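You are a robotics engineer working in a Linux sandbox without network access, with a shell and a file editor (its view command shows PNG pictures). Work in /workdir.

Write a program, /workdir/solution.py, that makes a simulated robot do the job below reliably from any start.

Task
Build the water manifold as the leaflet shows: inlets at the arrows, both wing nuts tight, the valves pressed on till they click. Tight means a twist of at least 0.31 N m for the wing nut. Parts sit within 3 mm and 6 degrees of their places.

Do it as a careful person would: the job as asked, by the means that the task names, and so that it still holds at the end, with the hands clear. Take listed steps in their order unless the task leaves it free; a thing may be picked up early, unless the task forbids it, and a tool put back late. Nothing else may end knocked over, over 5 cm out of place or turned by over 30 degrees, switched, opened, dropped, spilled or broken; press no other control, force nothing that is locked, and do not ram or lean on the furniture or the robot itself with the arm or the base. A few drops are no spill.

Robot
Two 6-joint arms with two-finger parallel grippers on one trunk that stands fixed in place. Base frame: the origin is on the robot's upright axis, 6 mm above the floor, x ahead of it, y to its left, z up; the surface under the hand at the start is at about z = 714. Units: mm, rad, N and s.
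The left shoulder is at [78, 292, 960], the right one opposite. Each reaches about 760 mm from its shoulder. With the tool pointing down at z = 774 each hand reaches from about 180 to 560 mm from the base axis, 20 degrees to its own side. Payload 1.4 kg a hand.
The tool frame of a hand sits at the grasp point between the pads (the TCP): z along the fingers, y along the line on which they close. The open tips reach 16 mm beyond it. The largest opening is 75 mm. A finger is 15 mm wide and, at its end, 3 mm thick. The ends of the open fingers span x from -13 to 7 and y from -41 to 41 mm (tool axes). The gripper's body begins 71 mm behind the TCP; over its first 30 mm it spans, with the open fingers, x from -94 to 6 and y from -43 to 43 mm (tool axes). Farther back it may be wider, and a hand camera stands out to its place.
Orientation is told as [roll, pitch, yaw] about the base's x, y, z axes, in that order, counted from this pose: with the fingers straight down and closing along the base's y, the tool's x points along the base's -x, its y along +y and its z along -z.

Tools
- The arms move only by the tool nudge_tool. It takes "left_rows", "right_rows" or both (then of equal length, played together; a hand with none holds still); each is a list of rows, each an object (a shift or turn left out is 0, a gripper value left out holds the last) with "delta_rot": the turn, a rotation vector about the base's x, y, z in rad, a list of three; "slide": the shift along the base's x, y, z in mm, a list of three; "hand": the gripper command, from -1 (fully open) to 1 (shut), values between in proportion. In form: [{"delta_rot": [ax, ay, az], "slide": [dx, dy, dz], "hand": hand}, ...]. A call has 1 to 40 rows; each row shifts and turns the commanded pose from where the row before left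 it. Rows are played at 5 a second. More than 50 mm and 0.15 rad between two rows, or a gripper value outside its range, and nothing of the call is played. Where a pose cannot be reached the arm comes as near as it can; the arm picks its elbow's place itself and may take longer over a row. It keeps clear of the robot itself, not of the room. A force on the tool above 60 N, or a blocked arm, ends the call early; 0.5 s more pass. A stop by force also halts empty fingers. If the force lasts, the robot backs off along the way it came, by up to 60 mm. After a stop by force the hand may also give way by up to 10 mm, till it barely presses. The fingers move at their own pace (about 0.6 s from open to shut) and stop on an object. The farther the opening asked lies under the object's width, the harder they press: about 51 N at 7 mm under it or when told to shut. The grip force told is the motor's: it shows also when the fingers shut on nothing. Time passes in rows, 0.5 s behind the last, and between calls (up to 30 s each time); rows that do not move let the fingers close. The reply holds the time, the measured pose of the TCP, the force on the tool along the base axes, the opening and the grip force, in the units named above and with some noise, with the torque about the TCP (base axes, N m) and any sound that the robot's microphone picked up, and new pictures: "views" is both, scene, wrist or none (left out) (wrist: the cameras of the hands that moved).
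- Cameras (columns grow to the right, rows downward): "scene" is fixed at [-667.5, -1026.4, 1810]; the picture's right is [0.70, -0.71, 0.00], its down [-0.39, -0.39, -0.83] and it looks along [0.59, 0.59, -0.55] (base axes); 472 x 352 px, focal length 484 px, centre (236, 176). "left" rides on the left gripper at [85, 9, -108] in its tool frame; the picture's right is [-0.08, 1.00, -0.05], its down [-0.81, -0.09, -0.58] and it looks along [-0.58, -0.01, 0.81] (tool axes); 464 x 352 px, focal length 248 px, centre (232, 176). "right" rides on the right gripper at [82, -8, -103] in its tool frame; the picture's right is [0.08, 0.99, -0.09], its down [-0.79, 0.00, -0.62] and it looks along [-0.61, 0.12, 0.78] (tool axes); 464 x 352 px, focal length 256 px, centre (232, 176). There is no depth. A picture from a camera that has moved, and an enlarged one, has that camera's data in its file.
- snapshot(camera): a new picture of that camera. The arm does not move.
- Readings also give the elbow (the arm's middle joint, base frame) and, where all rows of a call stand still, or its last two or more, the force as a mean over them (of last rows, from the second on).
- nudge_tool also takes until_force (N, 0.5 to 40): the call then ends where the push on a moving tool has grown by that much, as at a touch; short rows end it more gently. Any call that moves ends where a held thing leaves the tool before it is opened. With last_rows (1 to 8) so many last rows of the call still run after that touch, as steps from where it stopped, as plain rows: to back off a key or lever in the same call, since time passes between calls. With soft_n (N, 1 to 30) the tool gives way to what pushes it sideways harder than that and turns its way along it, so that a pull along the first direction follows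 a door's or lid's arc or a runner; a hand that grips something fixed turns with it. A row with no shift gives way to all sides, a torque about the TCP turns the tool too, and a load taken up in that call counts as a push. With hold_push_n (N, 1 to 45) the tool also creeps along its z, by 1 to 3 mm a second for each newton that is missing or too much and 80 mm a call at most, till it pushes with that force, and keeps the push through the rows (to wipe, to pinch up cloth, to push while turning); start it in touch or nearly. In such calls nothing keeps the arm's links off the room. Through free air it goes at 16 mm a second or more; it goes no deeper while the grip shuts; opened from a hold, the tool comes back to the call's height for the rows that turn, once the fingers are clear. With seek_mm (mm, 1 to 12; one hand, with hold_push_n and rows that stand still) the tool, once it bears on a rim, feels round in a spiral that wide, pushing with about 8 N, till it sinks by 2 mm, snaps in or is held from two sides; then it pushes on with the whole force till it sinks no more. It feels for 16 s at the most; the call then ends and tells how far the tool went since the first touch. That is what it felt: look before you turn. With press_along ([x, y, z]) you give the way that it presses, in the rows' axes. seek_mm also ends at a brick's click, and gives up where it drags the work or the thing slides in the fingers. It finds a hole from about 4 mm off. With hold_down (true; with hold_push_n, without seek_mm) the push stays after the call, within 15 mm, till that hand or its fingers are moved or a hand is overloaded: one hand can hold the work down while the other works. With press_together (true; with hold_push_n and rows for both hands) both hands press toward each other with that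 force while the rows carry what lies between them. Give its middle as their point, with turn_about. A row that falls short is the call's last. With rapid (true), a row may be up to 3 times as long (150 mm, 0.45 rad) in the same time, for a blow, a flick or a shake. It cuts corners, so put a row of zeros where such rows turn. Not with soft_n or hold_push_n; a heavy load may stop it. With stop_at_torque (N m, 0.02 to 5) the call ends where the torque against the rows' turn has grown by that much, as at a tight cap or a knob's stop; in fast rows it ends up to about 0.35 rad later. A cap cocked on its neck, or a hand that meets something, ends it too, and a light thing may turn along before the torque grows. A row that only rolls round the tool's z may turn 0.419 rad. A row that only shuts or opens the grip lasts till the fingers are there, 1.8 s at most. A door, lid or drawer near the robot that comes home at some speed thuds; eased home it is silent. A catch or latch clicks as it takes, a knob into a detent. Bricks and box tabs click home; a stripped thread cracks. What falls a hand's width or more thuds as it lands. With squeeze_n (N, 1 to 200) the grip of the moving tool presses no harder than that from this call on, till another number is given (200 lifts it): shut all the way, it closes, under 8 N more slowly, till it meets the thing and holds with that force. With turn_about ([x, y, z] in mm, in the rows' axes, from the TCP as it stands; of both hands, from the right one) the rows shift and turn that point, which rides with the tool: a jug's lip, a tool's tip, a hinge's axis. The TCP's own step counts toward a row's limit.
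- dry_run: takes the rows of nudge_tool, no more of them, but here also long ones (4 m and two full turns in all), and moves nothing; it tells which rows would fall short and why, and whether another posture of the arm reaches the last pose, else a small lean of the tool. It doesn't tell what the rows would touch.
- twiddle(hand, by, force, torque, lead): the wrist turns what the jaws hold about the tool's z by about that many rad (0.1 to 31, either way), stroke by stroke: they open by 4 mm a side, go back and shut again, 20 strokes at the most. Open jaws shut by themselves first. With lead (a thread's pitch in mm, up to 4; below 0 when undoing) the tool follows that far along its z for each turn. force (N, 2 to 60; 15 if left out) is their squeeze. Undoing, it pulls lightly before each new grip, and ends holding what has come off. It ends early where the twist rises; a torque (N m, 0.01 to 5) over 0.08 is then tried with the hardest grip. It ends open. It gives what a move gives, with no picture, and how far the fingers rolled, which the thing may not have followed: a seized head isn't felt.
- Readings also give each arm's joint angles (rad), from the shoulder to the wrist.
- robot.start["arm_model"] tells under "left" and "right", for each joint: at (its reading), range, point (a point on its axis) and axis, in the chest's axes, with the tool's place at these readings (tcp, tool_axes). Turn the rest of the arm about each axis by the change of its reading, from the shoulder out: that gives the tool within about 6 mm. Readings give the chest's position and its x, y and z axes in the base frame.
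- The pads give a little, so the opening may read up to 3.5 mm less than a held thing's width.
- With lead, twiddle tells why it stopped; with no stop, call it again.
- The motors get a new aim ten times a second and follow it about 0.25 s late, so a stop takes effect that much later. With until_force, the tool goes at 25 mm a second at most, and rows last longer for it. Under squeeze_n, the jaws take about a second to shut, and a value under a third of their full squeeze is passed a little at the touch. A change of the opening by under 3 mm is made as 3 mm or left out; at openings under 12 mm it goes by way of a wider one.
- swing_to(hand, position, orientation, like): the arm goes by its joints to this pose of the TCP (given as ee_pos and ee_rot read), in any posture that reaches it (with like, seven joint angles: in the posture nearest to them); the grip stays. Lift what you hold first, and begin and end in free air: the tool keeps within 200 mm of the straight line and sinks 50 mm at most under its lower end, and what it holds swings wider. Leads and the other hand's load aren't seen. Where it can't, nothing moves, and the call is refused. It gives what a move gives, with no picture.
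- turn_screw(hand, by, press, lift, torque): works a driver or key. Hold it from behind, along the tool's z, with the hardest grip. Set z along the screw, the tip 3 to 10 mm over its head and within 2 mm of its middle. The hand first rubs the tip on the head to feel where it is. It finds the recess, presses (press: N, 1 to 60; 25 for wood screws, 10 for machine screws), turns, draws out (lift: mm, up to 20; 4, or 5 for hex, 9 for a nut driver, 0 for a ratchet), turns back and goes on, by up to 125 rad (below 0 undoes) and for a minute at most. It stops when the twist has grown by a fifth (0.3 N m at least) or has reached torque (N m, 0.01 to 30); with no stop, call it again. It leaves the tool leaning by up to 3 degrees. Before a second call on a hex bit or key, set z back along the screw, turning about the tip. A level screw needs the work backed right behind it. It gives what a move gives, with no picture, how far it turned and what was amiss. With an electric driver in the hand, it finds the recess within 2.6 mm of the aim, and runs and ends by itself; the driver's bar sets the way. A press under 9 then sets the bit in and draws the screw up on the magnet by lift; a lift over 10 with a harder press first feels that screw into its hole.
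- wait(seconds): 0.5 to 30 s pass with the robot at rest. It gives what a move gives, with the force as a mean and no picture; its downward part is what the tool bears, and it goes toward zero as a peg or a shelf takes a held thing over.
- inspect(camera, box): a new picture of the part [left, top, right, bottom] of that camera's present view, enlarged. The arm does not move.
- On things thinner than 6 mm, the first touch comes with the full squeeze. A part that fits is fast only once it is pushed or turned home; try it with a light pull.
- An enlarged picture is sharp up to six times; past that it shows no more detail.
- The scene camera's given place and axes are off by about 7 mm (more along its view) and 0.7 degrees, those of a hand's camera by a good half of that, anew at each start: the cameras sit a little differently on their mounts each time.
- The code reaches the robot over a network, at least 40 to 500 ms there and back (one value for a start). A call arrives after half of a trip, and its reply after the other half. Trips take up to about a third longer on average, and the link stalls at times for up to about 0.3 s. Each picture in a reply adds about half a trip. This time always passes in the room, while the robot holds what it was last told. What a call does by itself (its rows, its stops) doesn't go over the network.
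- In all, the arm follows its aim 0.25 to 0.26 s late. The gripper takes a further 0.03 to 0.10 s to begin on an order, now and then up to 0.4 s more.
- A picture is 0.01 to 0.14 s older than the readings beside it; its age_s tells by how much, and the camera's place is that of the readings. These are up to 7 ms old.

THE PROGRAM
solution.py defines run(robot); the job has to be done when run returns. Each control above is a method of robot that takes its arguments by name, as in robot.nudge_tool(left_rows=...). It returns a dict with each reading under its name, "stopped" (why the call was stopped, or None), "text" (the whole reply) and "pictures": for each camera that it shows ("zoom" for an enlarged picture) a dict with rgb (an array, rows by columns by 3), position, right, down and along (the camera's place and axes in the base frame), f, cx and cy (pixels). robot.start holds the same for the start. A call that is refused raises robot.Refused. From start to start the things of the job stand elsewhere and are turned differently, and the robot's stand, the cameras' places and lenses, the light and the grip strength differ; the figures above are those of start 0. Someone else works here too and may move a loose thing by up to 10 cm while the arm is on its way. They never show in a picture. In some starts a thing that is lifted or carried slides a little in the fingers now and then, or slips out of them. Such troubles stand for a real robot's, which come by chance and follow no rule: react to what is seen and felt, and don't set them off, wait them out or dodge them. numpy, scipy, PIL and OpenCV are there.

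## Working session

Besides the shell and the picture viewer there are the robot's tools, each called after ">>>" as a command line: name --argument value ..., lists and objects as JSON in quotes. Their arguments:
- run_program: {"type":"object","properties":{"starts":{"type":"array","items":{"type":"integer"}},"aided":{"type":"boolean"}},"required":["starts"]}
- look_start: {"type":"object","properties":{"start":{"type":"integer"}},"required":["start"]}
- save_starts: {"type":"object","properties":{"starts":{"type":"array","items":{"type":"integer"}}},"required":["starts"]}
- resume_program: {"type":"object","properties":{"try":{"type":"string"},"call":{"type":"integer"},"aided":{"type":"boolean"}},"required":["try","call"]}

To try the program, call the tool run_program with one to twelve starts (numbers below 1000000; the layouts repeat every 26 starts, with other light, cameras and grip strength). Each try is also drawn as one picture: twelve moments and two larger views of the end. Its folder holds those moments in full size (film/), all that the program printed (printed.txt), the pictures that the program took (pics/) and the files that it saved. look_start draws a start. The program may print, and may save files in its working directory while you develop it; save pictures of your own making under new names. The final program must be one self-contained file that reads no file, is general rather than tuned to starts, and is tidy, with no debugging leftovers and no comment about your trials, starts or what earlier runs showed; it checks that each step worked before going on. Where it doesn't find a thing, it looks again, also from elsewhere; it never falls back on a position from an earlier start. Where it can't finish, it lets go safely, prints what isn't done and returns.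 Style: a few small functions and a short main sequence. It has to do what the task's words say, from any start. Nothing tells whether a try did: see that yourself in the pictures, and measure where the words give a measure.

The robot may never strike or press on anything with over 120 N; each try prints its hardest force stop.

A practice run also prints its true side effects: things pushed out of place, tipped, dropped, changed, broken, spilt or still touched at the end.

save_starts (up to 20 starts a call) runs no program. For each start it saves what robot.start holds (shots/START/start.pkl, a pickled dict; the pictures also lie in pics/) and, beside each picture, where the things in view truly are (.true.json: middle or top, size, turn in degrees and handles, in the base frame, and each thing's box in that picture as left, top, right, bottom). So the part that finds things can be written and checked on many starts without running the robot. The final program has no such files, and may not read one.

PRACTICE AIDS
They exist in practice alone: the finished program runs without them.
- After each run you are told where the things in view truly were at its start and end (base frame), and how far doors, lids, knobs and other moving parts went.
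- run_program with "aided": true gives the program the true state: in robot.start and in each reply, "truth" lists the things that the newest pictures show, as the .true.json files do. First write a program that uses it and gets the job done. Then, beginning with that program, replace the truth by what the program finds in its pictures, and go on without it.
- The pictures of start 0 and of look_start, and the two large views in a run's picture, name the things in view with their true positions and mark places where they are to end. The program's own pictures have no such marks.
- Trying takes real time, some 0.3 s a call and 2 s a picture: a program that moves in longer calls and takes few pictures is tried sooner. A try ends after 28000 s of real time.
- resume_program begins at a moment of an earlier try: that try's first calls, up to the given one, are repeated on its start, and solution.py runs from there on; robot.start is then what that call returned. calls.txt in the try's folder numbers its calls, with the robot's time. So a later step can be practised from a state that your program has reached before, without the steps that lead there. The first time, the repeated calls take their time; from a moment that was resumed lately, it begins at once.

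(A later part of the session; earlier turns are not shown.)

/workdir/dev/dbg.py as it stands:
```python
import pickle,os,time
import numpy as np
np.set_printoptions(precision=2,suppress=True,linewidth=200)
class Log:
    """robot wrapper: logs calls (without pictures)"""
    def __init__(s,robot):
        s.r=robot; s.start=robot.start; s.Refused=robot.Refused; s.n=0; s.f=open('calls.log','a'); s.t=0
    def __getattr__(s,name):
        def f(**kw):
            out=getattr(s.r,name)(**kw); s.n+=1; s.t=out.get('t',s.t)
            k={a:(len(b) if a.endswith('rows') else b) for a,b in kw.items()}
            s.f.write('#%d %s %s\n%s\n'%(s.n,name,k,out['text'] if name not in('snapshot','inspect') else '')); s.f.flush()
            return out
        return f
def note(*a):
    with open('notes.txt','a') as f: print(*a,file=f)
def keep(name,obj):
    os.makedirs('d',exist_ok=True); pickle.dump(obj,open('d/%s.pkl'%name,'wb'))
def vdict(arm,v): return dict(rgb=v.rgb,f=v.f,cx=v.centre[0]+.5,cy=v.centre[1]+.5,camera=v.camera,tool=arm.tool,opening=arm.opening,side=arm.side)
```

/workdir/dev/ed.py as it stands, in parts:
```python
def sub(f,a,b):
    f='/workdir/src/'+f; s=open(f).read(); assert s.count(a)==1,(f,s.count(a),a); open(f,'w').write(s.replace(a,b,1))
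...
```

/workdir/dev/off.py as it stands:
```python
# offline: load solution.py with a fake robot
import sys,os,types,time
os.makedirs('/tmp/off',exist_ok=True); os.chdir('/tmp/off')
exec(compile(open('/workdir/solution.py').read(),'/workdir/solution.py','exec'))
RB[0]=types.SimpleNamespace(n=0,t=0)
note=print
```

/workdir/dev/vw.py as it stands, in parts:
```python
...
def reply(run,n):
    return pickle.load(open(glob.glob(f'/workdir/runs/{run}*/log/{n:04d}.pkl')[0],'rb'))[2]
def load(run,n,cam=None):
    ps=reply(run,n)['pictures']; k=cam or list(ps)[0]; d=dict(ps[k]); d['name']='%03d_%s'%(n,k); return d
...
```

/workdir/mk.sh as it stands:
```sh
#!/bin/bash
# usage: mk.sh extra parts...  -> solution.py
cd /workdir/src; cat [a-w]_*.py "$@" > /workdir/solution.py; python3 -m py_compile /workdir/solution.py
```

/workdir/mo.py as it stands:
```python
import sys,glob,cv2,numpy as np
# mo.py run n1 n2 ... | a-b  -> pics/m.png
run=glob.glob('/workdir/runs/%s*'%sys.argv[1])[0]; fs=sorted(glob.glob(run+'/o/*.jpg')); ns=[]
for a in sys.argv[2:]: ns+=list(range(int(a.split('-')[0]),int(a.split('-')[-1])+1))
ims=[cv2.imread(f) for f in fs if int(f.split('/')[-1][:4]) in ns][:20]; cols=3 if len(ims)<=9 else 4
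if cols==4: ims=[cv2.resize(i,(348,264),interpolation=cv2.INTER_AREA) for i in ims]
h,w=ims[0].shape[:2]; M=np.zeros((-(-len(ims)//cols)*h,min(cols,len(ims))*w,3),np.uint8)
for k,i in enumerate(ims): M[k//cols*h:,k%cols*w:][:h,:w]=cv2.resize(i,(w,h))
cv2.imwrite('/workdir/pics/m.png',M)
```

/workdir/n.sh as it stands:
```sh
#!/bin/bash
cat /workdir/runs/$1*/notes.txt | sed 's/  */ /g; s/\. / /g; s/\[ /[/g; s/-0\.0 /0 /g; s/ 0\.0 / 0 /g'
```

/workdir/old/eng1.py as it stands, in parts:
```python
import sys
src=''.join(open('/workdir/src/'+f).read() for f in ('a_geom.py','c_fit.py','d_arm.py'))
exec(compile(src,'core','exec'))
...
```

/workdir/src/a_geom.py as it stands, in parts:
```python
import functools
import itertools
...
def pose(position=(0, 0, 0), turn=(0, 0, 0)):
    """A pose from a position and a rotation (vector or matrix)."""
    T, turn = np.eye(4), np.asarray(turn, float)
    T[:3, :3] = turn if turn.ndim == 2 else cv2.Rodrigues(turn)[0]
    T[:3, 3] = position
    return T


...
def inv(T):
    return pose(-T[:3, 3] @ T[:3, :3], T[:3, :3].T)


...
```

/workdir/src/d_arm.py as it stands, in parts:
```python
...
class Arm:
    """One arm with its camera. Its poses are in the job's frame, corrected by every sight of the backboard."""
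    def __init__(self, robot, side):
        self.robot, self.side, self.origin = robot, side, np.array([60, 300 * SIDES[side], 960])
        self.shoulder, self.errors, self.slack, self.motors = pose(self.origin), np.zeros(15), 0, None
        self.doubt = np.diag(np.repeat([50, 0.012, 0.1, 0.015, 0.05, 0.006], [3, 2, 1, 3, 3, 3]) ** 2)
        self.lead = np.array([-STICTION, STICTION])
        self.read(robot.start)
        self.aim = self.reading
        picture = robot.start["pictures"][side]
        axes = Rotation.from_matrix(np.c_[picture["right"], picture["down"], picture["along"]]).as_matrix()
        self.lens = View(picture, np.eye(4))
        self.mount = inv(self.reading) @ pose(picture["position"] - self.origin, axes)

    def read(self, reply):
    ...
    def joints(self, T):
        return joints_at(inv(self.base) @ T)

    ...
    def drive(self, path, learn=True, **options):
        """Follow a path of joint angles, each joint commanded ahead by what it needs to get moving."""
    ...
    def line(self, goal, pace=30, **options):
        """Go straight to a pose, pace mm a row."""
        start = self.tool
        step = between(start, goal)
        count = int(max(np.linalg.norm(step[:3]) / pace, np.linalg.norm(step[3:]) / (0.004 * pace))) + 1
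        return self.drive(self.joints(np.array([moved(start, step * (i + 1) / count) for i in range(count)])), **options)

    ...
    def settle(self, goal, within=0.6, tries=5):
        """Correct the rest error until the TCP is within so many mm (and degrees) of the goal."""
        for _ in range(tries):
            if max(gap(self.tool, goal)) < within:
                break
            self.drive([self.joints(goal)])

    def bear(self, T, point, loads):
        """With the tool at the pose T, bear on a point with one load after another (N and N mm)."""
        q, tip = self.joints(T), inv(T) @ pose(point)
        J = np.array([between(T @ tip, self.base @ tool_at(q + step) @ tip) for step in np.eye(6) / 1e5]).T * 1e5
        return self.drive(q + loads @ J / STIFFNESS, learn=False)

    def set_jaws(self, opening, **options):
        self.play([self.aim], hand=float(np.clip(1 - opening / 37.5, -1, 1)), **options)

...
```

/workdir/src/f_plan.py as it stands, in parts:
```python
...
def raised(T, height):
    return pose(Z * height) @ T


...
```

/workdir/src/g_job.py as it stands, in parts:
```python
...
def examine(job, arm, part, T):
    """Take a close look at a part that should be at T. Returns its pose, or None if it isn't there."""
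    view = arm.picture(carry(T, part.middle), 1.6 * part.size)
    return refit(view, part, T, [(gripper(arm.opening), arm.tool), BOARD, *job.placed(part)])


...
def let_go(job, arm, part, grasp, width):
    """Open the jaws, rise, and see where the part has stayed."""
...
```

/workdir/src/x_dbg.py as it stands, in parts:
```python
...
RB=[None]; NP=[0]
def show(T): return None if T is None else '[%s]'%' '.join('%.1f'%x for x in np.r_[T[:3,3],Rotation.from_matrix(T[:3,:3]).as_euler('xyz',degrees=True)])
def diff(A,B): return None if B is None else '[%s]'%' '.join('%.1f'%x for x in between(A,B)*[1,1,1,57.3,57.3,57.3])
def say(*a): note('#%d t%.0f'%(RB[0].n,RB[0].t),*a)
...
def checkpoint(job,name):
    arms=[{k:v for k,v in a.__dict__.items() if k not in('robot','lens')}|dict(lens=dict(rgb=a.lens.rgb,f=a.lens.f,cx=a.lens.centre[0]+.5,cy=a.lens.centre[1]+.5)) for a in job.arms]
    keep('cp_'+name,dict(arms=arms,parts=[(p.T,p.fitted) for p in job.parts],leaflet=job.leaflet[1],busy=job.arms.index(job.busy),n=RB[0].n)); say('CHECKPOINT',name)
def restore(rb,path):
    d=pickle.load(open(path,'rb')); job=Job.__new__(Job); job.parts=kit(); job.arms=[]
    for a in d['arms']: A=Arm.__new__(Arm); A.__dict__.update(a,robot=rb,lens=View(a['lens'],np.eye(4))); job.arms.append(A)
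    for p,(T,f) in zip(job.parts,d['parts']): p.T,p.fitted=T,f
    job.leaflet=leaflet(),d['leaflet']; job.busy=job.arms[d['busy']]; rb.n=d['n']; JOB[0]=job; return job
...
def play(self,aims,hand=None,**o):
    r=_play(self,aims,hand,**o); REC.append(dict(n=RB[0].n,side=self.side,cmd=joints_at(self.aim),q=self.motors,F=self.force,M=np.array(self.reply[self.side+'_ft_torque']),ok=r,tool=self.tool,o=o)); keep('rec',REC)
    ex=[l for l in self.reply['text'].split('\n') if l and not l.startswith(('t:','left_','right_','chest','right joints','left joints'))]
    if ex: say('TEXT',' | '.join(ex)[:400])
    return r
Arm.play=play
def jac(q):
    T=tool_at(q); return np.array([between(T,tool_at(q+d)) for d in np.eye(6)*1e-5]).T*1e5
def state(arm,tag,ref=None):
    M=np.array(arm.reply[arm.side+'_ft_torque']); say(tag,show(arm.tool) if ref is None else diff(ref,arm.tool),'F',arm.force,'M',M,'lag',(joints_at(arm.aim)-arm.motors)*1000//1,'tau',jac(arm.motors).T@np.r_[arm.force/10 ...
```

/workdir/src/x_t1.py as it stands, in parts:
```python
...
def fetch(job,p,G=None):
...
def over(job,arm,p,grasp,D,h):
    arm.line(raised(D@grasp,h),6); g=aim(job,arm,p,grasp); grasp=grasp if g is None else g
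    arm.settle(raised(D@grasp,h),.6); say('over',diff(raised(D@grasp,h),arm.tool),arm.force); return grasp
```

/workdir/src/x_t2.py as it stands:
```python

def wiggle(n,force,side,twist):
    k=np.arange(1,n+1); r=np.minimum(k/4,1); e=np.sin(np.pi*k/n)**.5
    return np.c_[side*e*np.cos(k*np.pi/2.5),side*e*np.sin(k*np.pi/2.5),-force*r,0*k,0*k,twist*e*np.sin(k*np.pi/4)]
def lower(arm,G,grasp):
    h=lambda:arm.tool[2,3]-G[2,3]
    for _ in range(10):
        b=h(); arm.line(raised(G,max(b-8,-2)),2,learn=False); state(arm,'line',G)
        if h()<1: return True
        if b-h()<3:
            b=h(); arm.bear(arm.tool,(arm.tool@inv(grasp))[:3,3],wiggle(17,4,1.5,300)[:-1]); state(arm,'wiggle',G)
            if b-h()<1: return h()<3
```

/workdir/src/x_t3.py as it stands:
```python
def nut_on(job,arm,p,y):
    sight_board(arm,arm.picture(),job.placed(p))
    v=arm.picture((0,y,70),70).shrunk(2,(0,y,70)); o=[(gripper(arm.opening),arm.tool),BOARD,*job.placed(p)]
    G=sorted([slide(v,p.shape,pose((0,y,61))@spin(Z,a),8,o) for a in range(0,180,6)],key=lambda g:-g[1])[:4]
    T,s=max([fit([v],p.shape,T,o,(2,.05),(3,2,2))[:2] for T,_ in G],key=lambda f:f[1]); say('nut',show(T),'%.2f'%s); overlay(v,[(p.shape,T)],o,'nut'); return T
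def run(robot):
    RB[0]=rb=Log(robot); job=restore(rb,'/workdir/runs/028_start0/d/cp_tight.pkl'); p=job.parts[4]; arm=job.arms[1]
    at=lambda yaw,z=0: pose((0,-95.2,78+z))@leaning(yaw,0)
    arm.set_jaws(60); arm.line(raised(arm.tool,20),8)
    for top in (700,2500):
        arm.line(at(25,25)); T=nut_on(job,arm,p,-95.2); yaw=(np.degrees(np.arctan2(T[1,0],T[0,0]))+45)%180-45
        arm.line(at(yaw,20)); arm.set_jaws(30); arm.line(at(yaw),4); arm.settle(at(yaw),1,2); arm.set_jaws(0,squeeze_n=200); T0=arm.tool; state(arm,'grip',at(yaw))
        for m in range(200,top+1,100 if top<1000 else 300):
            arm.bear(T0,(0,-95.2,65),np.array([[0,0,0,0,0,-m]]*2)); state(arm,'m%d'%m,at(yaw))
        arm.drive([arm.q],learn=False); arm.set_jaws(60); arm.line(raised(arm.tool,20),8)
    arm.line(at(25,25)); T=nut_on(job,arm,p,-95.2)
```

>>> resume_program --try "028_start0" --call 330

```text
start 0: the program ran to its end; ended at 675 s after 43 calls; force stops 0; side effects: none; picture: runs/029_start0/film.png
truly, at the start (base frame, mm): red manifold bar middle [402.0, 173.0, 752.0], turned -178.0 degrees; blue manifold bar middle [415.0, -237.0, 752.0], turned -178.0 degrees; clamp strap middle [426.0, 224.0, 742.0], turned 89.0 degrees; clamp strap middle [455.0, -297.0, 742.0], turned 93.0 degrees; wing nut middle [288.0, 261.0, 736.0], turned -115.0 degrees; wing nut middle [318.0, -321.0, 736.0], turned -37.0 degrees; red valve middle [340.0, 351.0, 724.0], turned -89.0 degrees; red valve middle [457.0, 287.0, 739.0], turned 144.0 degrees; blue valve middle [472.0, -338.0, 756.0], turned -80.0 degrees; blue valve middle [583.0, -347.0, 724.0], turned -16.0 degrees; manifold backboard middle [409.0, -32.0, 763.0], turned -88.0 degrees; manifold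 job board middle [409.0, -32.0, 726.0], turned -88.0 degrees; work light middle [158.0, -712.0, 882.0], turned -42.0 degrees
truly, at the end (base frame, mm): red manifold bar middle [452.0, -22.0, 775.0], turned -88.0 degrees; blue manifold bar middle [368.0, -24.0, 775.0], turned -88.0 degrees; clamp strap middle [406.0, 64.0, 783.0], turned 92.0 degrees; clamp strap middle [414.0, -126.0, 783.0], turned 92.0 degrees; wing nut middle [287.0, 259.0, 736.0], turned -115.0 degrees; wing nut middle [413.0, -126.0, 797.0], turned -5.0 degrees; red valve middle [340.0, 351.0, 724.0], turned -89.0 degrees; red valve middle [458.0, 287.0, 739.0], turned 144.0 degrees; blue valve middle [473.0, -338.0, 756.0], turned -80.0 degrees; blue valve middle [583.0, -347.0, 724.0], turned -16.0 degrees; manifold backboard middle [410.0, -31.0, 763.0], turned -88.0 degrees; manifold job board middle [409.0, -31.0, 726.0], turned -88.0 degrees; manifold leaflet middle [674.0, -54.0, 846.0], turned -89.0 degrees
```

```bash
cd /workdir && ./n.sh 029 | head -50; cat > dev/t13.py <<'EOF'
exec(open('off.py').read())
import glob
R=[r for f in sys.argv[1:] for r in pickle.load(open(glob.glob('/workdir/runs/%s*/d/rec.pkl'%f)[0],'rb')) if r['ok'] and not(f=='019' and r['n']>154)]
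L=np.array([r['cmd']-r['q'] for r in R]); Tq=np.array([-jac(r['q']).T@np.r_[r['F']/1000,r['M']] for r in R])
K=(L*Tq).sum(0)/(L*L).sum(0); print(len(R),K,(Tq-L*K).std(0),(Tq-L*K).std(0)/np.sqrt((L*L).sum(0)))
EOF
cd dev; python3 t13.py 019 020 027 028 029
```

```text
#334 t632 sight right [2.1 -0.5 -0.1 -0.2 0.2 0.0]
#335 t632 nut [-0.1 -95.8 60.3 0.2 0.7 10.5] 0.56
#341 t640 grip [5.6 1.0 1.6 0.3 -1.0 -0.1] F [-1.3 -0.1 1 ] M [-0.05 -0.01 0.04] lag [-17 -26 -23 -6 19 59.] tau [0.23 -0.19 0.23 0.35 0.03 -0.03] o 13.6
#342 t641 m200 [5.7 1.0 1.6 0.3 -1.0 -0.8] F [-0.3 0 0.6] M [-0.03 -0.02 0.15] lag [-19 -1 -11 6 5 72.] tau [0.2 -0.19 -0.03 0.08 -0.01 -0.15] o 13.6
#343 t642 m300 [5.5 0.8 1.4 0.3 -1.0 -1.3] F [-0.4 0.4 0.2] M [0.05 -0.04 0.15] lag [-19 0 -12 7 5 73.] tau [0.36 -0.1 -0.03 -0 0.12 -0.13] o 13.6
#344 t644 m400 [5.7 0.6 1.4 0.3 -1.0 -2.0] F [-4.7 -2.1 -0.4] M [0.04 -0.02 0.18] lag [-19 -1 -31 6 -8 74.] tau [0.24 0.89 1.77 1.19 0.04 -0.23] o 13.6
#345 t645 m500 [5.7 0.8 1.5 0.3 -1.0 -2.7] F [-4 -1.3 -0.4] M [0 -0.05 0.13] lag [-19 0 -31 6 6 73.] tau [0.36 0.74 1.44 0.95 0.06 -0.15] o 13.6
#346 t646 m600 [6.0 0.7 1.6 0.2 -1.0 -3.2] F [-5.2 -2.4 -0.7] M [0.07 -0.05 0.13] lag [-19 -1 -30 5 -7 75.] tau [0.17 1.06 1.99 1.28 0.04 -0.19] o 13.6
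#347 t647 m700 [5.8 0.5 1.6 0.2 -0.9 -3.9] F [-3.2 -1.9 -0.1] M [0.12 -0.05 0.17] lag [-19 -1 -11 4 5 74.] tau [0.04 0.5 1.17 0.79 0.02 -0.23] o 13.6
#352 t652 sight right [-1.4 -0.8 0.1 -0.2 0.2 0.2]
#353 t652 nut [-0.5 -95.2 60.6 0 0.8 5.5] 0.57
#359 t660 grip [-0.7 -0.3 -1.1 -0.1 0.1 0.1] F [3.1 1.5 0.8] M [-0.01 0.01 -0.04] lag [-18 -31 -18 9 2 33.] tau [-0.05 -0.81 -1.3 -0.78 0.01 0.08] o 14.0
#360 t661 m200 [-0.7 0 -1.1 -0.1 0.1 -0.3] F [-1.6 -1 0.9] M [0.17 -0.09 0.17] lag [-20 -3 -5 4 3 76.] tau [0.09 -0.2 0.32 0.34 0.08 -0.2 ] o 14.0
#361 t662 m500 [-0.2 0.2 -0.9 -0.1 0.1 -2.3] F [-0.7 -1.3 -0.1] M [0.27 -0.2 0.14] lag [-21 -5 -2 2 2 75.] tau [-0.2 -0.08 0.12 -0.02 0.01 -0.19] o 14.0
#362 t664 m800 [-0.2 0.4 -1.1 -0.1 0.2 -4.1] F [-1.5 -0.1 -0.2] M [0.29 -0.15 0.13] lag [-22 -4 6 -10 4 74.] tau [0.35 0.03 0.26 0.07 0.28 -0.13] o 14.0
#363 t665 m1100 [0.1 0.3 -1.0 -0.1 0.2 -6.0] F [-1.1 0 0.4] M [0.1 -0.06 0.15] lag [-22 -5 7 -12 2 75.] tau [0.34 -0.09 0.17 0.16 0.14 -0.15] o 14.0
#364 t666 m1400 [0.1 0.5 -1.2 -0.2 0.3 -7.9] F [-1.6 -0.6 0.3] M [0.26 -0.17 0.16] lag [-23 -4 5 -13 4 75.] tau [0.22 -0.11 0.26 0.16 0.19 -0.18] o 14.0
#365 t667 m1700 [0.1 0.3 -1.0 -0.3 0.5 -9.5] F [-3.8 -0.7 0.6] M [0.26 -0.17 0.19] lag [-24 -4 -4 -15 2 79.] tau [0.6 0.09 0.9 0.67 0.32 -0.22] o 14.0
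#366 t668 m2000 [0.6 0.5 -1.0 -0.3 0.5 -11.4] F [-2.4 -0.8 0.5] M [0.23 -0.11 0.19] lag [-25 -4 -5 -15 2 79.] tau [0.32 0.01 0.57 0.43 0.21 -0.23] o 14.0
#367 t669 m2300 [0.7 0.3 -1.1 -0.3 0.6 -13.5] F [-2.5 -0.2 0.4] M [0.29 -0.16 0.16] lag [-24 -4 -6 -17 1 77.] tau [0.52 -0.05 0.47 0.32 0.34 -0.18] o 14.0
#372 t675 sight right [0.2 0.3 0 0.1 -0.1 -0.0]
#373 t675 nut [-0.3 -95.3 60.7 0.5 -0.4 174.3] 0.53
208 [21.49 13.91 45.28 -0.82  4.03  0.87] [0.29 0.97 0.68 0.71 0.16 0.09] [2.17 2.24 2.45 2.02 0.93 0.23]
```

```bash
cd /workdir; python3 - <<'EOF'
s=open('src/x_t3.py').read(); s=s[:s.index('    for top in')]+'''    for top in (0,):
        arm.line(at(25,25)); T=nut_on(job,arm,p,-95.2); yaw=(np.degrees(np.arctan2(T[1,0],T[0,0]))+45)%180-45
        arm.line(at(yaw,20)); arm.set_jaws(30); arm.line(at(yaw),4); arm.settle(at(yaw),1,4); arm.set_jaws(0,squeeze_n=200); T0=arm.tool; state(arm,'grip',at(yaw))
        for m in range(10,91,5):
            arm.line(at(yaw-m),10,learn=False); state(arm,'m%d'%m,at(yaw))
        arm.drive([arm.q],learn=False); arm.set_jaws(60); arm.line(raised(arm.tool,20),8)
    arm.line(at(25,25)); T=nut_on(job,arm,p,-95.2)
'''
open('src/x_t3.py','w').write(s)
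EOF
./mk.sh x_dbg.py x_t1.py x_t2.py x_t3.py
```

```text
(no output)
```

>>> resume_program --try "028_start0" --call 330

```text
start 0: the program ran to its end; ended at 675 s after 36 calls; force stops 0; side effects: none; picture: runs/030_start0/film.png
truly, at the start (base frame, mm): red manifold bar middle [402.0, 173.0, 752.0], turned -178.0 degrees; blue manifold bar middle [415.0, -237.0, 752.0], turned -178.0 degrees; clamp strap middle [426.0, 224.0, 742.0], turned 89.0 degrees; clamp strap middle [455.0, -297.0, 742.0], turned 93.0 degrees; wing nut middle [288.0, 261.0, 736.0], turned -115.0 degrees; wing nut middle [318.0, -321.0, 736.0], turned -37.0 degrees; red valve middle [340.0, 351.0, 724.0], turned -89.0 degrees; red valve middle [457.0, 287.0, 739.0], turned 144.0 degrees; blue valve middle [472.0, -338.0, 756.0], turned -80.0 degrees; blue valve middle [583.0, -347.0, 724.0], turned -16.0 degrees; manifold backboard middle [409.0, -32.0, 763.0], turned -88.0 degrees; manifold job board middle [409.0, -32.0, 726.0], turned -88.0 degrees; work light middle [158.0, -712.0, 882.0], turned -42.0 degrees
truly, at the end (base frame, mm): red manifold bar middle [452.0, -21.0, 775.0], turned -88.0 degrees; blue manifold bar middle [368.0, -24.0, 775.0], turned -88.0 degrees; clamp strap middle [406.0, 64.0, 783.0], turned 92.0 degrees; clamp strap middle [414.0, -126.0, 782.0], turned 92.0 degrees; wing nut middle [287.0, 259.0, 736.0], turned -115.0 degrees; wing nut middle [413.0, -126.0, 797.0], turned -75.0 degrees; red valve middle [340.0, 351.0, 724.0], turned -89.0 degrees; red valve middle [458.0, 287.0, 739.0], turned 144.0 degrees; blue valve middle [473.0, -338.0, 756.0], turned -80.0 degrees; blue valve middle [583.0, -347.0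, 724.0], turned -16.0 degrees; manifold backboard middle [410.0, -31.0, 763.0], turned -88.0 degrees; manifold job board middle [409.0, -31.0, 726.0], turned -88.0 degrees; manifold leaflet middle [674.0, -54.0, 846.0], turned -89.0 degrees
```

```bash
cd /workdir && ./n.sh 030 | sed 's/ tau.* o / o /' | head -50; cd dev; python3 t13.py 019 020 028
```

```text
#334 t632 sight right [2.1 -0.4 0 -0.1 0.1 -0.1]
#335 t632 nut [-0.2 -95.7 60.4 0.1 0.8 10.1] 0.60
#343 t642 grip [-0.5 0.6 0.2 -0.1 0.1 -0.1] F [3.3 2.6 1.4] M [-0.02 0.02 0.06] lag [-16 0 7 -12 7 58.] o 14.0
#344 t644 m10 [-0.6 0.3 -0.2 -0.2 0.2 -8.7] F [4.6 2.7 1 ] M [0.01 -0.04 0.15] lag [-21 -29 12 -16 7 77.] o 14.0
#345 t645 m15 [-0.5 0.1 -0.2 -0.2 0.2 -13.9] F [5 2.6 0.3] M [-0.05 -0.07 0.15] lag [-20 -30 14 -17 6 75.] o 14.0
#346 t646 m20 [-0.5 0 -0.2 -0.2 0.2 -18.4] F [4 0.4 -0.2] M [0.17 -0.13 0.15] lag [-20 -30 15 -17 6 82.] o 14.0
#347 t648 m25 [-0.5 -0.3 -0.2 -0.1 0.1 -23.6] F [4.9 2.2 -0.7] M [-0.13 0.16 0.17] lag [-19 -28 11 -14 5 81.] o 14.0
#348 t649 m30 [-0.6 -0.1 -0.2 -0.1 0.1 -28.6] F [4.3 3.3 -0.5] M [-0.03 0.12 0.16] lag [-19 -28 11 -14 5 81.] o 14.0
#349 t650 m35 [-0.7 0.1 -0.2 -0.2 0.1 -33.5] F [4.6 2.3 -0.5] M [-0.04 0.1 0.2 ] lag [-20 -29 13 -16 6 81.] o 14.0
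#350 t652 m40 [-0.6 -0.1 -0.1 -0.2 0.2 -38.3] F [4.3 1.8 0.6] M [0.14 -0.03 0.23] lag [-19 -30 16 -18 5 85.] o 14.0
#351 t653 m45 [-0.5 -0.3 -0.2 -0.3 0.2 -43.2] F [4.4 2 0.3] M [0.14 -0.03 0.22] lag [-19 -33 19 -21 4 88.] o 14.0
#352 t654 m50 [-0.6 -0.2 -0.2 -0.3 0.2 -48.1] F [3.8 1.8 0.2] M [0.11 -0.02 0.27] lag [-19 -33 20 -21 4 89.] o 14.0
#353 t656 m55 [-0.4 -0.4 -0.2 -0.4 0.3 -53.2] F [4.2 2 -0.2] M [0.14 -0.08 0.27] lag [-18 -34 22 -24 3 88.] o 14.0
#354 t657 m60 [-0.5 -0.2 -0.2 -0.4 0.3 -57.9] F [3.5 1.2 0 ] M [0.1 0.05 0.25] lag [-19 -36 25 -27 3 93.] o 14.0
#355 t659 m65 [-0.5 -0.5 -0.6 -0.3 0.3 -62.9] F [4 1.8 0 ] M [0.1 -0.01 0.29] lag [-17 -36 23 -23 2 95.] o 14.0
#356 t660 m70 [-0.4 -0.4 -0.6 -0.5 0.4 -67.3] F [3.7 1.5 1.7] M [0.15 -0.08 0.34] lag [-17 -40 30 -29 1 105.] o 14.0
#357 t662 m75 [-0.5 -0.4 -0.6 -0.4 0.4 -72.7] F [4.2 1.9 0 ] M [0.1 0.02 0.35] lag [-16 -37 25 -25 1 99.] o 14.0
#358 t664 m80 [-0.5 0.1 -0.3 -0.5 0.4 -77.5] F [4 -0.6 0.2] M [0.22 -0.08 0.33] lag [-8 -39 28 -29 1 101.] o 14.0
#359 t665 m85 [-0.6 0.2 -0.3 -0.5 0.4 -82.2] F [3.6 0.1 -1.2] M [0.19 -0.03 0.38] lag [-6 -39 29 -28 1 108.] o 14.0
#360 t667 m90 [-0.5 0 -0.3 -0.6 0.4 -86.9] F [4.7 1.4 0.6] M [0 0.19 0.4 ] lag [-5 -40 31 -30 1 113.] o 14.0
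#365 t675 sight right [-0.6 -0.2 1.2 -0.1 -0.1 0.1]
#366 t675 nut [-0.7 -95.1 60.2 -0.3 -0.5 101.8] 0.72
129 [31.7  13.41 47.8  -1.64  4.09 -2.75] [0.26 1.08 0.65 0.73 0.14 0.08] [3.71 2.75 2.67 2.39 1.07 0.5 ]
```

```bash
cd /workdir; python3 - <<'EOF'
s=open('src/x_t3.py').read(); s=s[:s.index('    for top in')]+'''    def turn(a,b,z,step=7.5,**o): return arm.drive(arm.joints(np.array([at(y,z) for y in np.linspace(a,b,int(abs(b-a)/step)+2)[1:]])),learn=False,**o)
    def sync():
        aim=arm.reading; r=arm.reply; arm.read(rb.swing_to(hand=arm.side,position=r[arm.side+'_ee_pos'],orientation=r[arm.side+'_ee_rot'],like=r[arm.side+'_joint angles'])); arm.aim=aim; state(arm,'sync'); say(arm.reply['text'].split('\\n')[0],arm.reply['text'].split('\\n')[-1])
    sync()
    for top in (.45,.7,1.0,1.4,2):
        arm.line(at(25,25)); state(arm,'free'); T=nut_on(job,arm,p,-95.2); yaw=(np.degrees(np.arctan2(T[1,0],T[0,0]))+50)%180-50
        arm.line(at(yaw,20)); arm.set_jaws(30); arm.line(at(yaw),4); arm.settle(at(yaw),1.5,2); arm.set_jaws(0,squeeze_n=200); state(arm,'grip',at(yaw))
        ok=turn(yaw,-82,0,stop_at_torque=top); state(arm,'m%.2f'%top,at(yaw))
        arm.set_jaws(60)
        if not ok: sync()
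        arm.line(raised(arm.tool,20),8)
    arm.line(at(25,25)); T=nut_on(job,arm,p,-95.2)
'''
open('src/x_t3.py','w').write(s)
EOF
./mk.sh x_dbg.py x_t1.py x_t2.py x_t3.py
```

```text
(no output)
```

>>> resume_program --try "028_start0" --call 330

```text
start 0: the program ran to its end; ended at 717 s after 63 calls; force stops 0; side effects: none; picture: runs/031_start0/film.png
truly, at the start (base frame, mm): red manifold bar middle [402.0, 173.0, 752.0], turned -178.0 degrees; blue manifold bar middle [415.0, -237.0, 752.0], turned -178.0 degrees; clamp strap middle [426.0, 224.0, 742.0], turned 89.0 degrees; clamp strap middle [455.0, -297.0, 742.0], turned 93.0 degrees; wing nut middle [288.0, 261.0, 736.0], turned -115.0 degrees; wing nut middle [318.0, -321.0, 736.0], turned -37.0 degrees; red valve middle [340.0, 351.0, 724.0], turned -89.0 degrees; red valve middle [457.0, 287.0, 739.0], turned 144.0 degrees; blue valve middle [472.0, -338.0, 756.0], turned -80.0 degrees; blue valve middle [583.0, -347.0, 724.0], turned -16.0 degrees; manifold backboard middle [409.0, -32.0, 763.0], turned -88.0 degrees; manifold job board middle [409.0, -32.0, 726.0], turned -88.0 degrees; work light middle [158.0, -712.0, 882.0], turned -42.0 degrees
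truly, at the end (base frame, mm): red manifold bar middle [448.0, -23.0, 775.0], turned -89.0 degrees; blue manifold bar middle [364.0, -25.0, 775.0], turned -89.0 degrees; clamp strap middle [404.0, 63.0, 783.0], turned 91.0 degrees; clamp strap middle [409.0, -127.0, 782.0], turned 91.0 degrees; wing nut middle [287.0, 259.0, 736.0], turned -115.0 degrees; wing nut middle [409.0, -127.0, 797.0], turned 158.0 degrees; red valve middle [340.0, 351.0, 724.0], turned -89.0 degrees; red valve middle [458.0, 286.0, 739.0], turned 143.0 degrees; blue valve middle [467.0, -339.0, 756.0], turned -81.0 degrees; blue valve middle [583.0, -347.0, 724.0], turned -16.0 degrees; manifold backboard middle [407.0, -32.0, 763.0], turned -89.0 degrees; manifold job board middle [407.0, -32.0, 726.0], turned -89.0 degrees; manifold leaflet middle [674.0, -54.0, 846.0], turned -89.0 degrees
```

```bash
cd /workdir && ./n.sh 031 | sed 's/ tau.* o / o /' | grep -v sight| head -50
```

```text
#333 t629 sync [2.6 -102.9 103.6 179.4 -1.0 -57.2] F [0 -0.1 -0.2] M [-0.02 0 0.01] lag [-1 -4 2 -3 2 -3.] o 59.8
#333 t629 t: 629.2 chest axes: [[1.0, 0.0, 0.0], [0.0, 1.0, 0.0], [0.0, 0.0, 1.0]]
#334 t633 free [5.4 -94.5 107.9 179.6 1.2 -155.0] F [-4.2 -1.7 -0.5] M [-0.05 0 0.04] lag [-5 22 -17 -15 9 22.] o 59.8
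#336 t633 nut [-0.1 -95.4 60.9 0.8 1.1 10.4] 0.56
#341 t640 grip [0.2 -0.2 1.2 -0.1 -0.1 -0.0] F [-3.5 -1.2 -0.3] M [-0.15 0.03 0.02] lag [0 27 -20 -21 13 2.] o 14.0
#342 t646 m0.45 [-1.5 1.5 0.6 0.2 -0.2 -89.8] F [3.4 -0.2 1.3] M [-0.11 -0.06 0.42] lag [8 -23 11 -16 15 61.] o 14.0
#345 t653 free [-1.9 -95.0 100.7 179.9 -0.3 -155.2] F [-3.9 -2.1 -0.6] M [0.07 -0.05 -0.04] lag [5 25 -30 20 -3 -23.] o 60.5
#347 t653 nut [-0.3 -95.1 60.3 -0.7 0.1 97.6] 0.73
#351 t660 grip [0.6 0 0.1 0.2 0 -0.3] F [-0.5 -0.4 4.5] M [0.1 -0.05 0.13] lag [0 26 10 -15 -15 17.] o 14.0
#352 t665 TEXT stopped in row 12 (right hand): the torque grew by the amount asked; the commanded pose is now the measured one
#352 t665 m0.70 [-1.2 0.7 0.6 -0.3 -0.3 -73.3] F [-0.5 0.3 0.9] M [-0.13 -0.15 -0.1 ] lag [0 0 0 0 0 0.] o 13.3
#354 t667 sync [-1.3 -94.8 78.5 -179.6 -0.2 -155.3] F [0 -0.1 0.3] M [0.01 0.01 -0.01] lag [-1 0 -1 -1 -1 -1.] o 59.8
#354 t667 t: 666.7 chest axes: [[1.0, 0.0, 0.0], [0.0, 1.0, 0.0], [0.0, 0.0, 1.0]]
#356 t669 free [0.5 -94.4 102.6 -179.9 -0.2 -154.7] F [-0.2 0.1 -1.9] M [-0.04 -0.03 -0.07] lag [-10 -37 -15 12 14 -16.] o 59.8
#358 t669 nut [-0.4 -95.5 60.6 0.1 1.0 43.9] 0.73
#362 t675 grip [0.2 0.3 -1.2 0 -0.2 -0.3] F [-1.1 -0.2 4.9] M [0.15 0.09 0.05] lag [-3 26 12 -12 3 13.] o 14.0
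#363 t679 TEXT stopped in row 8 (right hand): the torque grew by the amount asked; the commanded pose is now the measured one
#363 t679 m1.00 [0.8 1.0 -1.2 0.2 -0.8 -34.6] F [0.4 0.4 -0.3] M [-0.24 0.06 -0.09] lag [0 0 0 0 0 0.] o 13.3
#365 t680 sync [1.3 -94.8 77.0 -179.9 0.8 -169.7] F [0.9 0.8 -0.3] M [0.01 -0.01 0.01] lag [0 -1 0 -1 -1 -1.] o 59.8
#365 t680 t: 680.5 chest axes: [[1.0, 0.0, 0.0], [0.0, 1.0, 0.0], [0.0, 0.0, 1.0]]
#367 t683 free [-1.2 -95.1 101.1 179.9 -0.2 -155.0] F [-3 -2 0.7] M [-0.04 -0.05 -0.04] lag [4 24 -19 13 11 -21.] o 59.8
#369 t683 nut [-0.7 -94.9 60.3 0.7 0.9 27.7] 0.77
#375 t691 grip [-0.2 0.5 -1.4 -0.1 0.1 0.0] F [3.3 1.4 -0.2] M [0.06 0.04 0.06] lag [6 -40 20 -4 0 14.] o 14.0
#376 t695 TEXT stopped in row 11 (right hand): the torque grew by the amount asked; the commanded pose is now the measured one
#376 t695 m1.40 [-0.5 1.3 -1.8 0.5 -2.0 -56.0] F [0.8 0.8 0.2] M [-0.29 0.49 0.25] lag [0 0 0 0 0 0.] o 15.4
#378 t697 sync [-0.3 -94.3 76.3 179.4 2.0 152.5] F [0.3 -0.1 -0.1] M [0.03 0.03 0.01] lag [-1 0 -1 0 -1 1.] o 59.8
#378 t697 t: 696.7 chest axes: [[1.0, 0.0, 0.0], [0.0, 1.0, 0.0], [0.0, 0.0, 1.0]]
#380 t701 free [-0.6 -95.2 105.4 180.0 0.1 -155.4] F [-4 -3 -0.1] M [-0.01 -0.02 -0.03] lag [6 28 -28 19 11 -23.] o 59.8
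#382 t701 nut [-0.4 -95.0 60.8 0.5 0.8 -1.0] 0.56
#386 t707 grip [-0.3 -0.4 -1.1 -0.1 0.4 -0.1] F [-0.8 -0.3 1.5] M [0.03 -0.03 -0.02] lag [2 20 15 -18 -5 -3.] o 14.0
#387 t710 TEXT stopped in row 11 (right hand): the torque grew by the amount asked; the commanded pose is now the measured one
#387 t710 m2.00 [-6.3 2.7 -1.8 0.4 -1.7 -48.8] F [-3.1 -1.1 -1.4] M [-0.09 0.53 0.1 ] lag [0 0 0 0 0 0.] o 15.0
#389 t712 sync [-4.3 -92.0 77.8 178.7 1.5 130.7] F [-0.9 0 -0.1] M [0.03 -0.02 0.02] lag [-1 1 -3 2 -1 -1.] o 60.5
#389 t712 t: 712.2 chest axes: [[1.0, 0.0, 0.0], [0.0, 1.0, 0.0], [0.0, 0.0, 1.0]]
#393 t717 nut [-1.4 -95.2 60.0 -1.0 0.3 155.7] 0.63
```

```bash
cd /workdir/dev && python3 - <<'EOF'
from ed import *
sub('d_arm.py','''                self.aim = self.reading
                return False
        return True
''','''                self.relax()
                return False
        return True

    def relax(self):
        """Command the very pose that the motors have reached."""
        position, orientation, like = (self.reply[self.side + key] for key in ("_ee_pos", "_ee_rot", "_joint angles"))
        self.aim = self.reading
        with contextlib.suppress(self.robot.Refused):
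            self.read(self.robot.swing_to(hand=self.side, position=position, orientation=orientation, like=like))
''')
sub('a_geom.py','import functools','import contextlib\nimport functools')
sub('x_dbg.py','''    ex=[l for l in self.reply['text'].split('\\n') if l and not l.startswith(('t:','left_','right_','chest','right joints','left joints'))]
    if ex: say('TEXT',' | '.join(ex)[:400])
''','')
open('/workdir/src/x_dbg.py','a').write('''_read=Arm.read
def read(self,reply):
    _read(self,reply); ex=[l for l in reply['text'].split('\\n') if l and not l.startswith(('t:','left_','right_','chest','right joints','left joints'))]
    if ex and RB[0].n: say('TEXT',' | '.join(ex).replace('; the commanded pose is now the measured one','').replace(', approached as far as the arm can','')[:300],[k for k in reply if 'sound' in k])
Arm.read=read
''')
EOF
cd ..; python3 - <<'EOF'
s=open('src/x_t3.py').read(); s=s[:s.index('def run')]+'''def run(robot):
    RB[0]=rb=Log(robot); job=restore(rb,'/workdir/runs/027_start0/d/cp_part4.pkl'); job.parts[4].T=pose((0,-95.2,65))
    for p in job.parts[8:9]+job.parts[6:7]:
        say('valve',show(p.T))
        arm,grasp,width,D=fetch(job,p)
        grasp=over(job,arm,p,grasp,D,20); checkpoint(job,'over%d'%job.parts.index(p)); G=D@grasp
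        lower(arm,G,grasp); examine(job,arm,p,arm.tool@inv(grasp)); checkpoint(job,'on%d'%job.parts.index(p)); T0=arm.tool
        for f in range(8,50,8):
            arm.bear(T0,D[:3,3],np.array([[0,0,-x,0,0,0] for x in (f-6,f-4,f-2,f)])); state(arm,'f%d'%f,G)
            if 'click' in arm.reply['text']: break
        examine(job,arm,p,arm.tool@inv(grasp))
        arm.bear(G,D[:3,3],np.array([[0,0,-x,0,0,0] for x in range(f,-1,-4)])); state(arm,'eased',G)
        let_go(job,arm,p,grasp,width); p.fitted=True; say('placed',diff(D,p.T)); checkpoint(job,'part%d'%job.parts.index(p))
'''
open('src/x_t3.py','w').write(s)
EOF
./mk.sh x_dbg.py x_t1.py x_t2.py x_t3.py
```

```text
(no output)
```

>>> resume_program --try "027_start0" --call 267

```text
start 0: the program ran to its end; ended at 592 s after 136 calls; force stops 0; side effects: none; picture: runs/032_start0/film.png
truly, at the start (base frame, mm): red manifold bar middle [402.0, 173.0, 752.0], turned -178.0 degrees; blue manifold bar middle [415.0, -237.0, 752.0], turned -178.0 degrees; clamp strap middle [426.0, 224.0, 742.0], turned 89.0 degrees; clamp strap middle [455.0, -297.0, 742.0], turned 93.0 degrees; wing nut middle [288.0, 261.0, 736.0], turned -115.0 degrees; wing nut middle [318.0, -321.0, 736.0], turned -37.0 degrees; red valve middle [340.0, 351.0, 724.0], turned -89.0 degrees; red valve middle [457.0, 287.0, 739.0], turned 144.0 degrees; blue valve middle [472.0, -338.0, 756.0], turned -80.0 degrees; blue valve middle [583.0, -347.0, 724.0], turned -16.0 degrees; manifold backboard middle [409.0, -32.0, 763.0], turned -88.0 degrees; manifold job board middle [409.0, -32.0, 726.0], turned -88.0 degrees; work light middle [158.0, -712.0, 882.0], turned -42.0 degrees
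truly, at the end (base frame, mm): red manifold bar middle [451.0, -22.0, 775.0], turned -88.0 degrees; blue manifold bar middle [367.0, -24.0, 775.0], turned -88.0 degrees; clamp strap middle [406.0, 64.0, 783.0], turned 92.0 degrees; clamp strap middle [414.0, -126.0, 783.0], turned 92.0 degrees; wing nut middle [413.0, -126.0, 803.0], turned 3.0 degrees; red valve middle [445.0, 15.0, 813.0], turned -91.0 degrees; blue valve middle [364.0, -77.0, 813.0], turned -88.0 degrees; blue valve middle [583.0, -347.0, 724.0], turned -16.0 degrees; manifold backboard middle [410.0, -31.0, 763.0], turned -88.0 degrees; manifold job board middle [409.0, -31.0, 726.0], turned -88.0 degrees; manifold leaflet middle [674.0, -54.0, 846.0], turned -89.0 degrees; work light battery release button middle [15.0, -784.0, 1029.0], slid to -0.0 (shut 0.0, open 3.0)
truly, parts that move: work light battery release button slides from 0 (shut) to 3 (open) mm: -0 at the start, -0 to -0 on the way, -0 at the end
```

```bash
cd /workdir && ./n.sh 032 | sed 's/ M \[.* o / o /' | grep -v 'sight\|CHECK'| head -70; python3 mo.py 032 0-999
```

```text
#267 t0 valve [57.3 -309.6 0.1 0.3 -0.3 -172.3]
#270 t416 refit blue valve [58.8 -309.9 2.0 0.5 0 -172.4] d [1.5 -0.3 1.9 -0.1 -0.3 -0.1] 0.96
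#279 t427 take blue valve ('right', '[1.2 -0.7 56.2 180.0 -0.1 -15.1]', np.float64(23.8), 23.1, array([-0.7, -0.1, -2.9])) 0.1342503185579747
#281 t427 refit blue valve [58.1 -308.9 45.7 0.3 0.1 -171.9] d [-0.5 0.7 0.3 0.2 0 0.5] 0.94
#281 t427 dest [-42.0 -45.0 54.8 0 0.0 180.0] True
#284 t431 refit blue valve [-47.7 -49.1 98.1 0.6 -0.6 179.8] d [0.2 -0.1 0.3 -0.2 -0.4 -0.3] 0.96
#287 t433 refit blue valve [-39.6 -44.1 73.3 -0.1 0.3 179.6] d [0.0 0 0 0 0 -0.1] 0.98
#292 t439 over [-0.3 -0.2 0 0.0 0 0.3] [4.2 2.9 -1.2]
#293 t440 line [0.6 0.4 15.3 0.3 -0.4 -0.0] F [-0.7 -0.2 1.7] o 23.1
#294 t442 line [0.4 0.3 8.6 0.1 -0.1 -0.0] F [0.4 0.4 1.3] o 23.1
#295 t444 line [0.3 0.2 5.1 0.2 -0.2 -0.0] F [0.8 1.2 4.4] o 23.1
#296 t446 line [0.4 0.2 5.0 0.2 -0.2 -0.0] F [2.3 0.9 6 ] o 23.1
#297 t450 wiggle [-0.2 0.4 5.1 0.2 -0.1 -0.1] F [3.2 0.9 2 ] o 23.1
#298 t450 refit blue valve [-41.9 -44.5 59.9 -0.1 0.3 179.7] d [0.2 -0.1 0 -0.1 -0.2 -0.2] 0.99
#299 t452 f8 [-0.1 -0.2 4.4 0 -0.1 -0.1] F [0.3 -0.8 9.3] o 23.1
#300 t454 f16 [-0.2 -0.3 3.7 0 -0.1 -0.1] F [1.6 0.5 19.3] o 23.1
#301 t455 f24 [-1.2 -1.0 2.0 -0.2 0.2 -0.1] F [-0.3 -0.7 25.7] o 23.1
#302 t457 f32 [-3.2 -1.9 -2.6 -0.7 0.8 -0.0] F [-0.4 -0.2 31.3] o 23.1
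#303 t458 TEXT heard: snap []
#303 t458 f40 [-3.0 -2.2 -4.3 -0.9 0.8 -0.0] F [0.3 1.3 38.2] o 23.1
#304 t460 f48 [-3.4 -2.7 -5.2 -1.0 0.8 -0.0] F [-1.2 -0.2 44 ] o 23.1
#305 t460 refit blue valve [-46.0 -49.0 49.6 1.4 -0.5 179.4] d [0.3 -0.4 0 -0.4 -0.3 -0.6] 0.98
#306 t464 eased [-0.8 0.2 3.7 0 -0.1 -0.0] F [0.7 0.1 -0.7] o 23.1
#311 t468 refit blue valve [-41.9 -44.8 58.6 0.2 0.4 179.6] d [0.9 -0.1 0.2 -0.3 -0.3 -0.4] 0.96
#311 t468 placed [0.1 0.2 3.8 -0.2 -0.4 -0.4]
#311 t468 valve [-27.3 386.9 -3.7 89.1 19.2 -97.8]
#315 t478 refit red valve [-27.6 387.7 -2.8 88.0 18.3 -97.8] d [-0.3 0.8 0.9 -0.8 1.2 0.4] 0.95
#324 t489 take red valve ('left', '[-1.0 6.3 11.5 2.3 -89.2 102.9]', np.float64(21.6), 21.3, array([-0.5, 0.9, -3 ])) 7.390366564912686
#326 t489 refit red valve [-28.2 387.1 42.7 88.1 17.3 -96.9] d [-1.5 -0.6 0.3 -1.0 0.1 0.8] 0.97
#326 t489 dest [-69.0 387.4 -4.4 87.9 17.0 -161.5] False
#329 t493 refit red valve [-67.7 387.8 41.0 88.0 18.2 -161.5] d [0 0 0 0.2 -0.7 -0.0] 0.97
#331 t496 down [-2.1 0.2 1.1 0.2 0.6 0.0] [-3.7 -0.6 6.1]
#336 t500 refit red valve [-72.9 386.7 -2.8 87.7 18.1 -162.1] d [-1.8 -1.0 0.6 0.3 -1.6 -0.6] 0.88
#339 t506 refit red valve [-73.1 387.0 -3.5 87.4 17.4 -162.1] d [-0.2 0.3 0.8 0.1 0.8 0.1] 0.94
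#348 t517 take red valve ('left', '[-4.7 6.8 52.4 179.9 -60.0 -60.1]', np.float64(23.8), 23.4, array([-0.2, -0.2, -3.2])) 4.514820688109099
#350 t517 refit red valve [-72.6 387.0 42.5 88.1 17.6 -164.3] d [-0.9 -0.7 1.0 -0.7 -0.1 -2.3] 0.96
#350 t517 dest [6.0 307.4 0.1 0 0.0 -30.1] False
#353 t525 refit red valve [6.0 310.9 43.8 0.8 0.4 -30.5] d [-0.3 0.1 0.7 -0.2 0.4 0.1] 1.00
#355 t529 down [4.0 0.1 2.4 -0.7 -0.4 0.6] [-1.5 -0.7 2.4]
#360 t533 refit red valve [10.3 306.5 2.7 0 0.1 -32.3] d [-0.2 -0.4 0.2 0.8 0.4 -2.8] 0.98
#363 t540 refit red valve [10.2 305.8 -0.1 0.1 0.4 -31.8] d [-0.1 -0.7 -0.2 0.2 0.3 0.4] 0.98
#372 t550 take red valve ('left', '[-2.2 -4.0 55.9 179.9 -0.5 -135.4]', np.float64(23.8), 22.8, array([-0.1, -0.4, -2.7])) 0.1380800150173904
#374 t550 refit red valve [7.2 304.9 44.5 0.3 0.7 -30.8] d [0.5 -1.0 2.2 0.4 -0.3 1.0] 0.93
#374 t550 dest [42.0 45.0 54.8 0 0.0 180.0] True
#377 t557 refit red valve [39.6 46.7 101.7 0.2 -0.3 -179.1] d [0.2 -0.2 0 -0.1 -0.3 0.7] 0.94
#380 t559 refit red valve [41.0 45.3 76.1 0.5 -0.8 -179.7] d [-0.4 -0.1 0.3 -0.2 0.6 0.3] 0.96
#385 t565 over [0.4 -0.2 0.7 0 -0.1 0.0] [2.4 -1.4 -0.4]
#386 t566 line [0 0.2 13.5 0 -0.1 0.0] F [0.2 0 0.7] o 22.8
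#387 t568 line [0.3 0 5.1 0 -0.1 0.0] F [0 -0.3 1.9] o 22.8
#388 t570 line [0.3 0 4.4 0 0 0.0] F [2.3 -3 9 ] o 22.8
#389 t574 wiggle [-0.4 0.7 3.6 0.3 0.2 0.0] F [-1.8 1 6.6] o 22.8
#390 t574 refit red valve [41.5 46.1 58.2 -0.5 0.1 -179.7] d [0.2 0.1 -0.2 0.2 -0.3 0.2] 0.99
#391 t576 f8 [-0.6 0.4 3.0 0.2 0.3 0.0] F [-0.8 1 10.7] o 22.8
#392 t578 f16 [-1.3 0.3 1.1 0.2 0.6 0.0] F [-0.6 0.4 17.1] o 22.8
#393 t579 f24 [-3.6 -0.3 -2.3 0.4 1.0 -0.4] F [2 0.1 26.8] o 22.8
#394 t581 f32 [-5.4 1.0 -8.8 0.9 1.7 -0.3] F [-2.5 2.1 31.2] o 22.8
#395 t582 TEXT heard: snap []
#395 t582 f40 [-5.8 0.7 -11.1 0.8 1.9 -0.3] F [1.5 -0.9 36.9] o 22.8
#396 t584 f48 [-6.9 1.0 -13.3 0.9 2.3 -0.3] F [-1.3 0.9 41.8] o 22.8
#397 t584 refit red valve [33.0 46.6 41.5 -0.7 -2.1 -179.9] d [0.1 -0.2 -0.1 -0.2 -0.1 0.4] 1.00
#398 t588 eased [0.9 -0.5 4.6 0.3 0 -0.0] F [2.9 -3.7 -0.2] o 22.8
#403 t592 refit red valve [42.6 45.2 59.8 0.2 0.1 178.0] d [-0.3 0.4 0.4 -0.5 -0.1 -1.9] 0.84
#403 t592 placed [0.6 0.2 5.0 -0.2 -0.1 -2.0]
```

```bash
cd /workdir && python3 mo.py 032 298 311 350 360 397 403; grep -il "goal\|place\|target" shots/0/pics/*.json start0/pics/*.json; ls start0 start0/pics
```

```text
start0:
pics

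start0/pics:
000_left.json
000_left.png
000_right.json
000_right.png
000_scene.json
000_scene.png
```

View /workdir/pics/m.png

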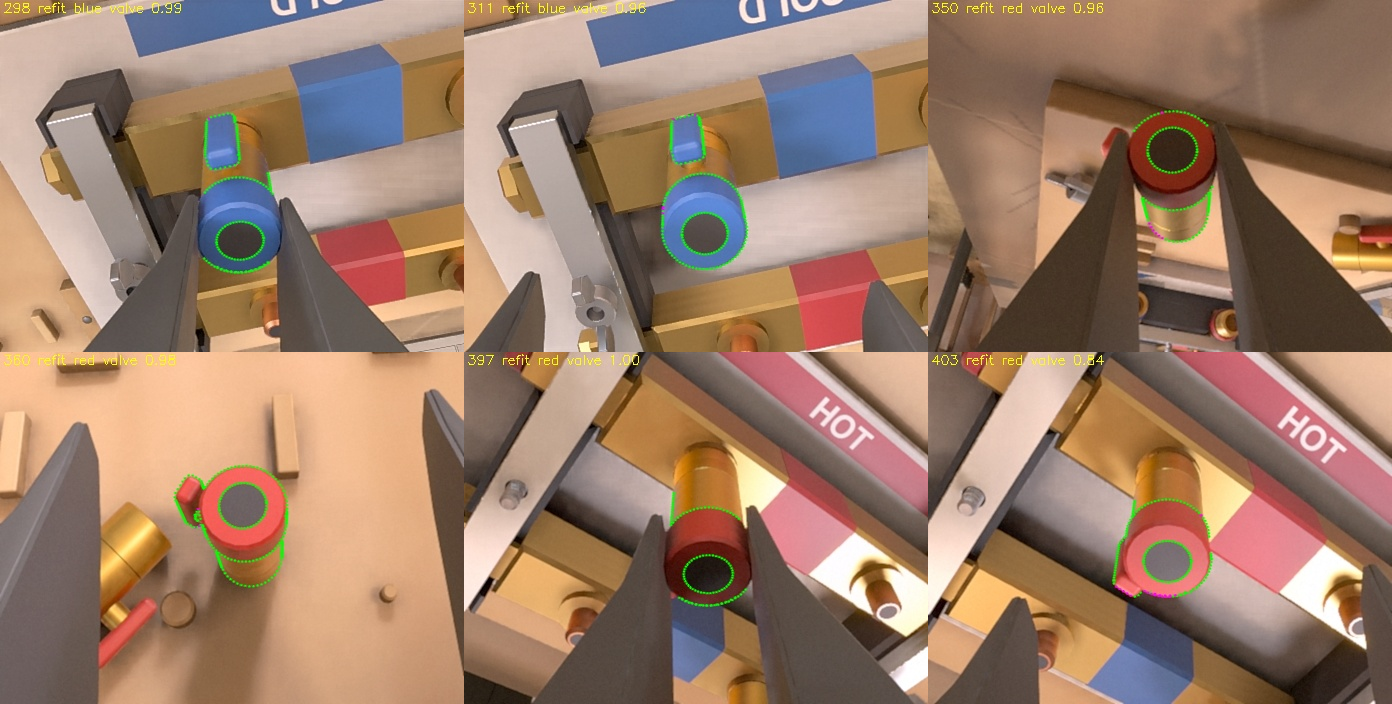

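```bash
cd /workdir; python3 - <<'EOF'
s=open('src/x_t3.py').read(); s=s[:s.index('def run')]+'''def run(robot):
    RB[0]=rb=Log(robot); job=restore(rb,'/workdir/runs/032_start0/d/cp_on8.pkl'); arm=job.busy; T0=arm.tool; P=(-42,-45,60)
    def push(a,b): arm.bear(T0,P,np.array([[0,0,-x,0,0,0] for x in np.linspace(a,b,int(abs(b-a)/2)+2)])); state(arm,'f%g'%b,T0)
    f=[0,-2,-4,0,10,28,0,-2,-4,10,30,32,34,36,38,40,0,-2,-4,-7,0,50,56,62,68,0]
    for a,b in zip(f,f[1:]): push(a,b)
    arm.set_jaws(50); arm.line(raised(T0,50)); R=np.random.default_rng(0)
    for k in range(6):
        r=arm.reply; p=r['right_ee_pos']+R.normal(size=3)*(8 if k<3 else 2); o=r['right_ee_rot']; arm.read(rb.swing_to(hand='right',position=p.tolist(),orientation=o)); say('swing',arm.reply['right_ee_pos']-p,np.subtract(arm.reply['right_ee_rot'],o)*57)
'''
open('src/x_t3.py','w').write(s)
EOF
./mk.sh x_dbg.py x_t1.py x_t2.py x_t3.py
```

```text
(no output)
```

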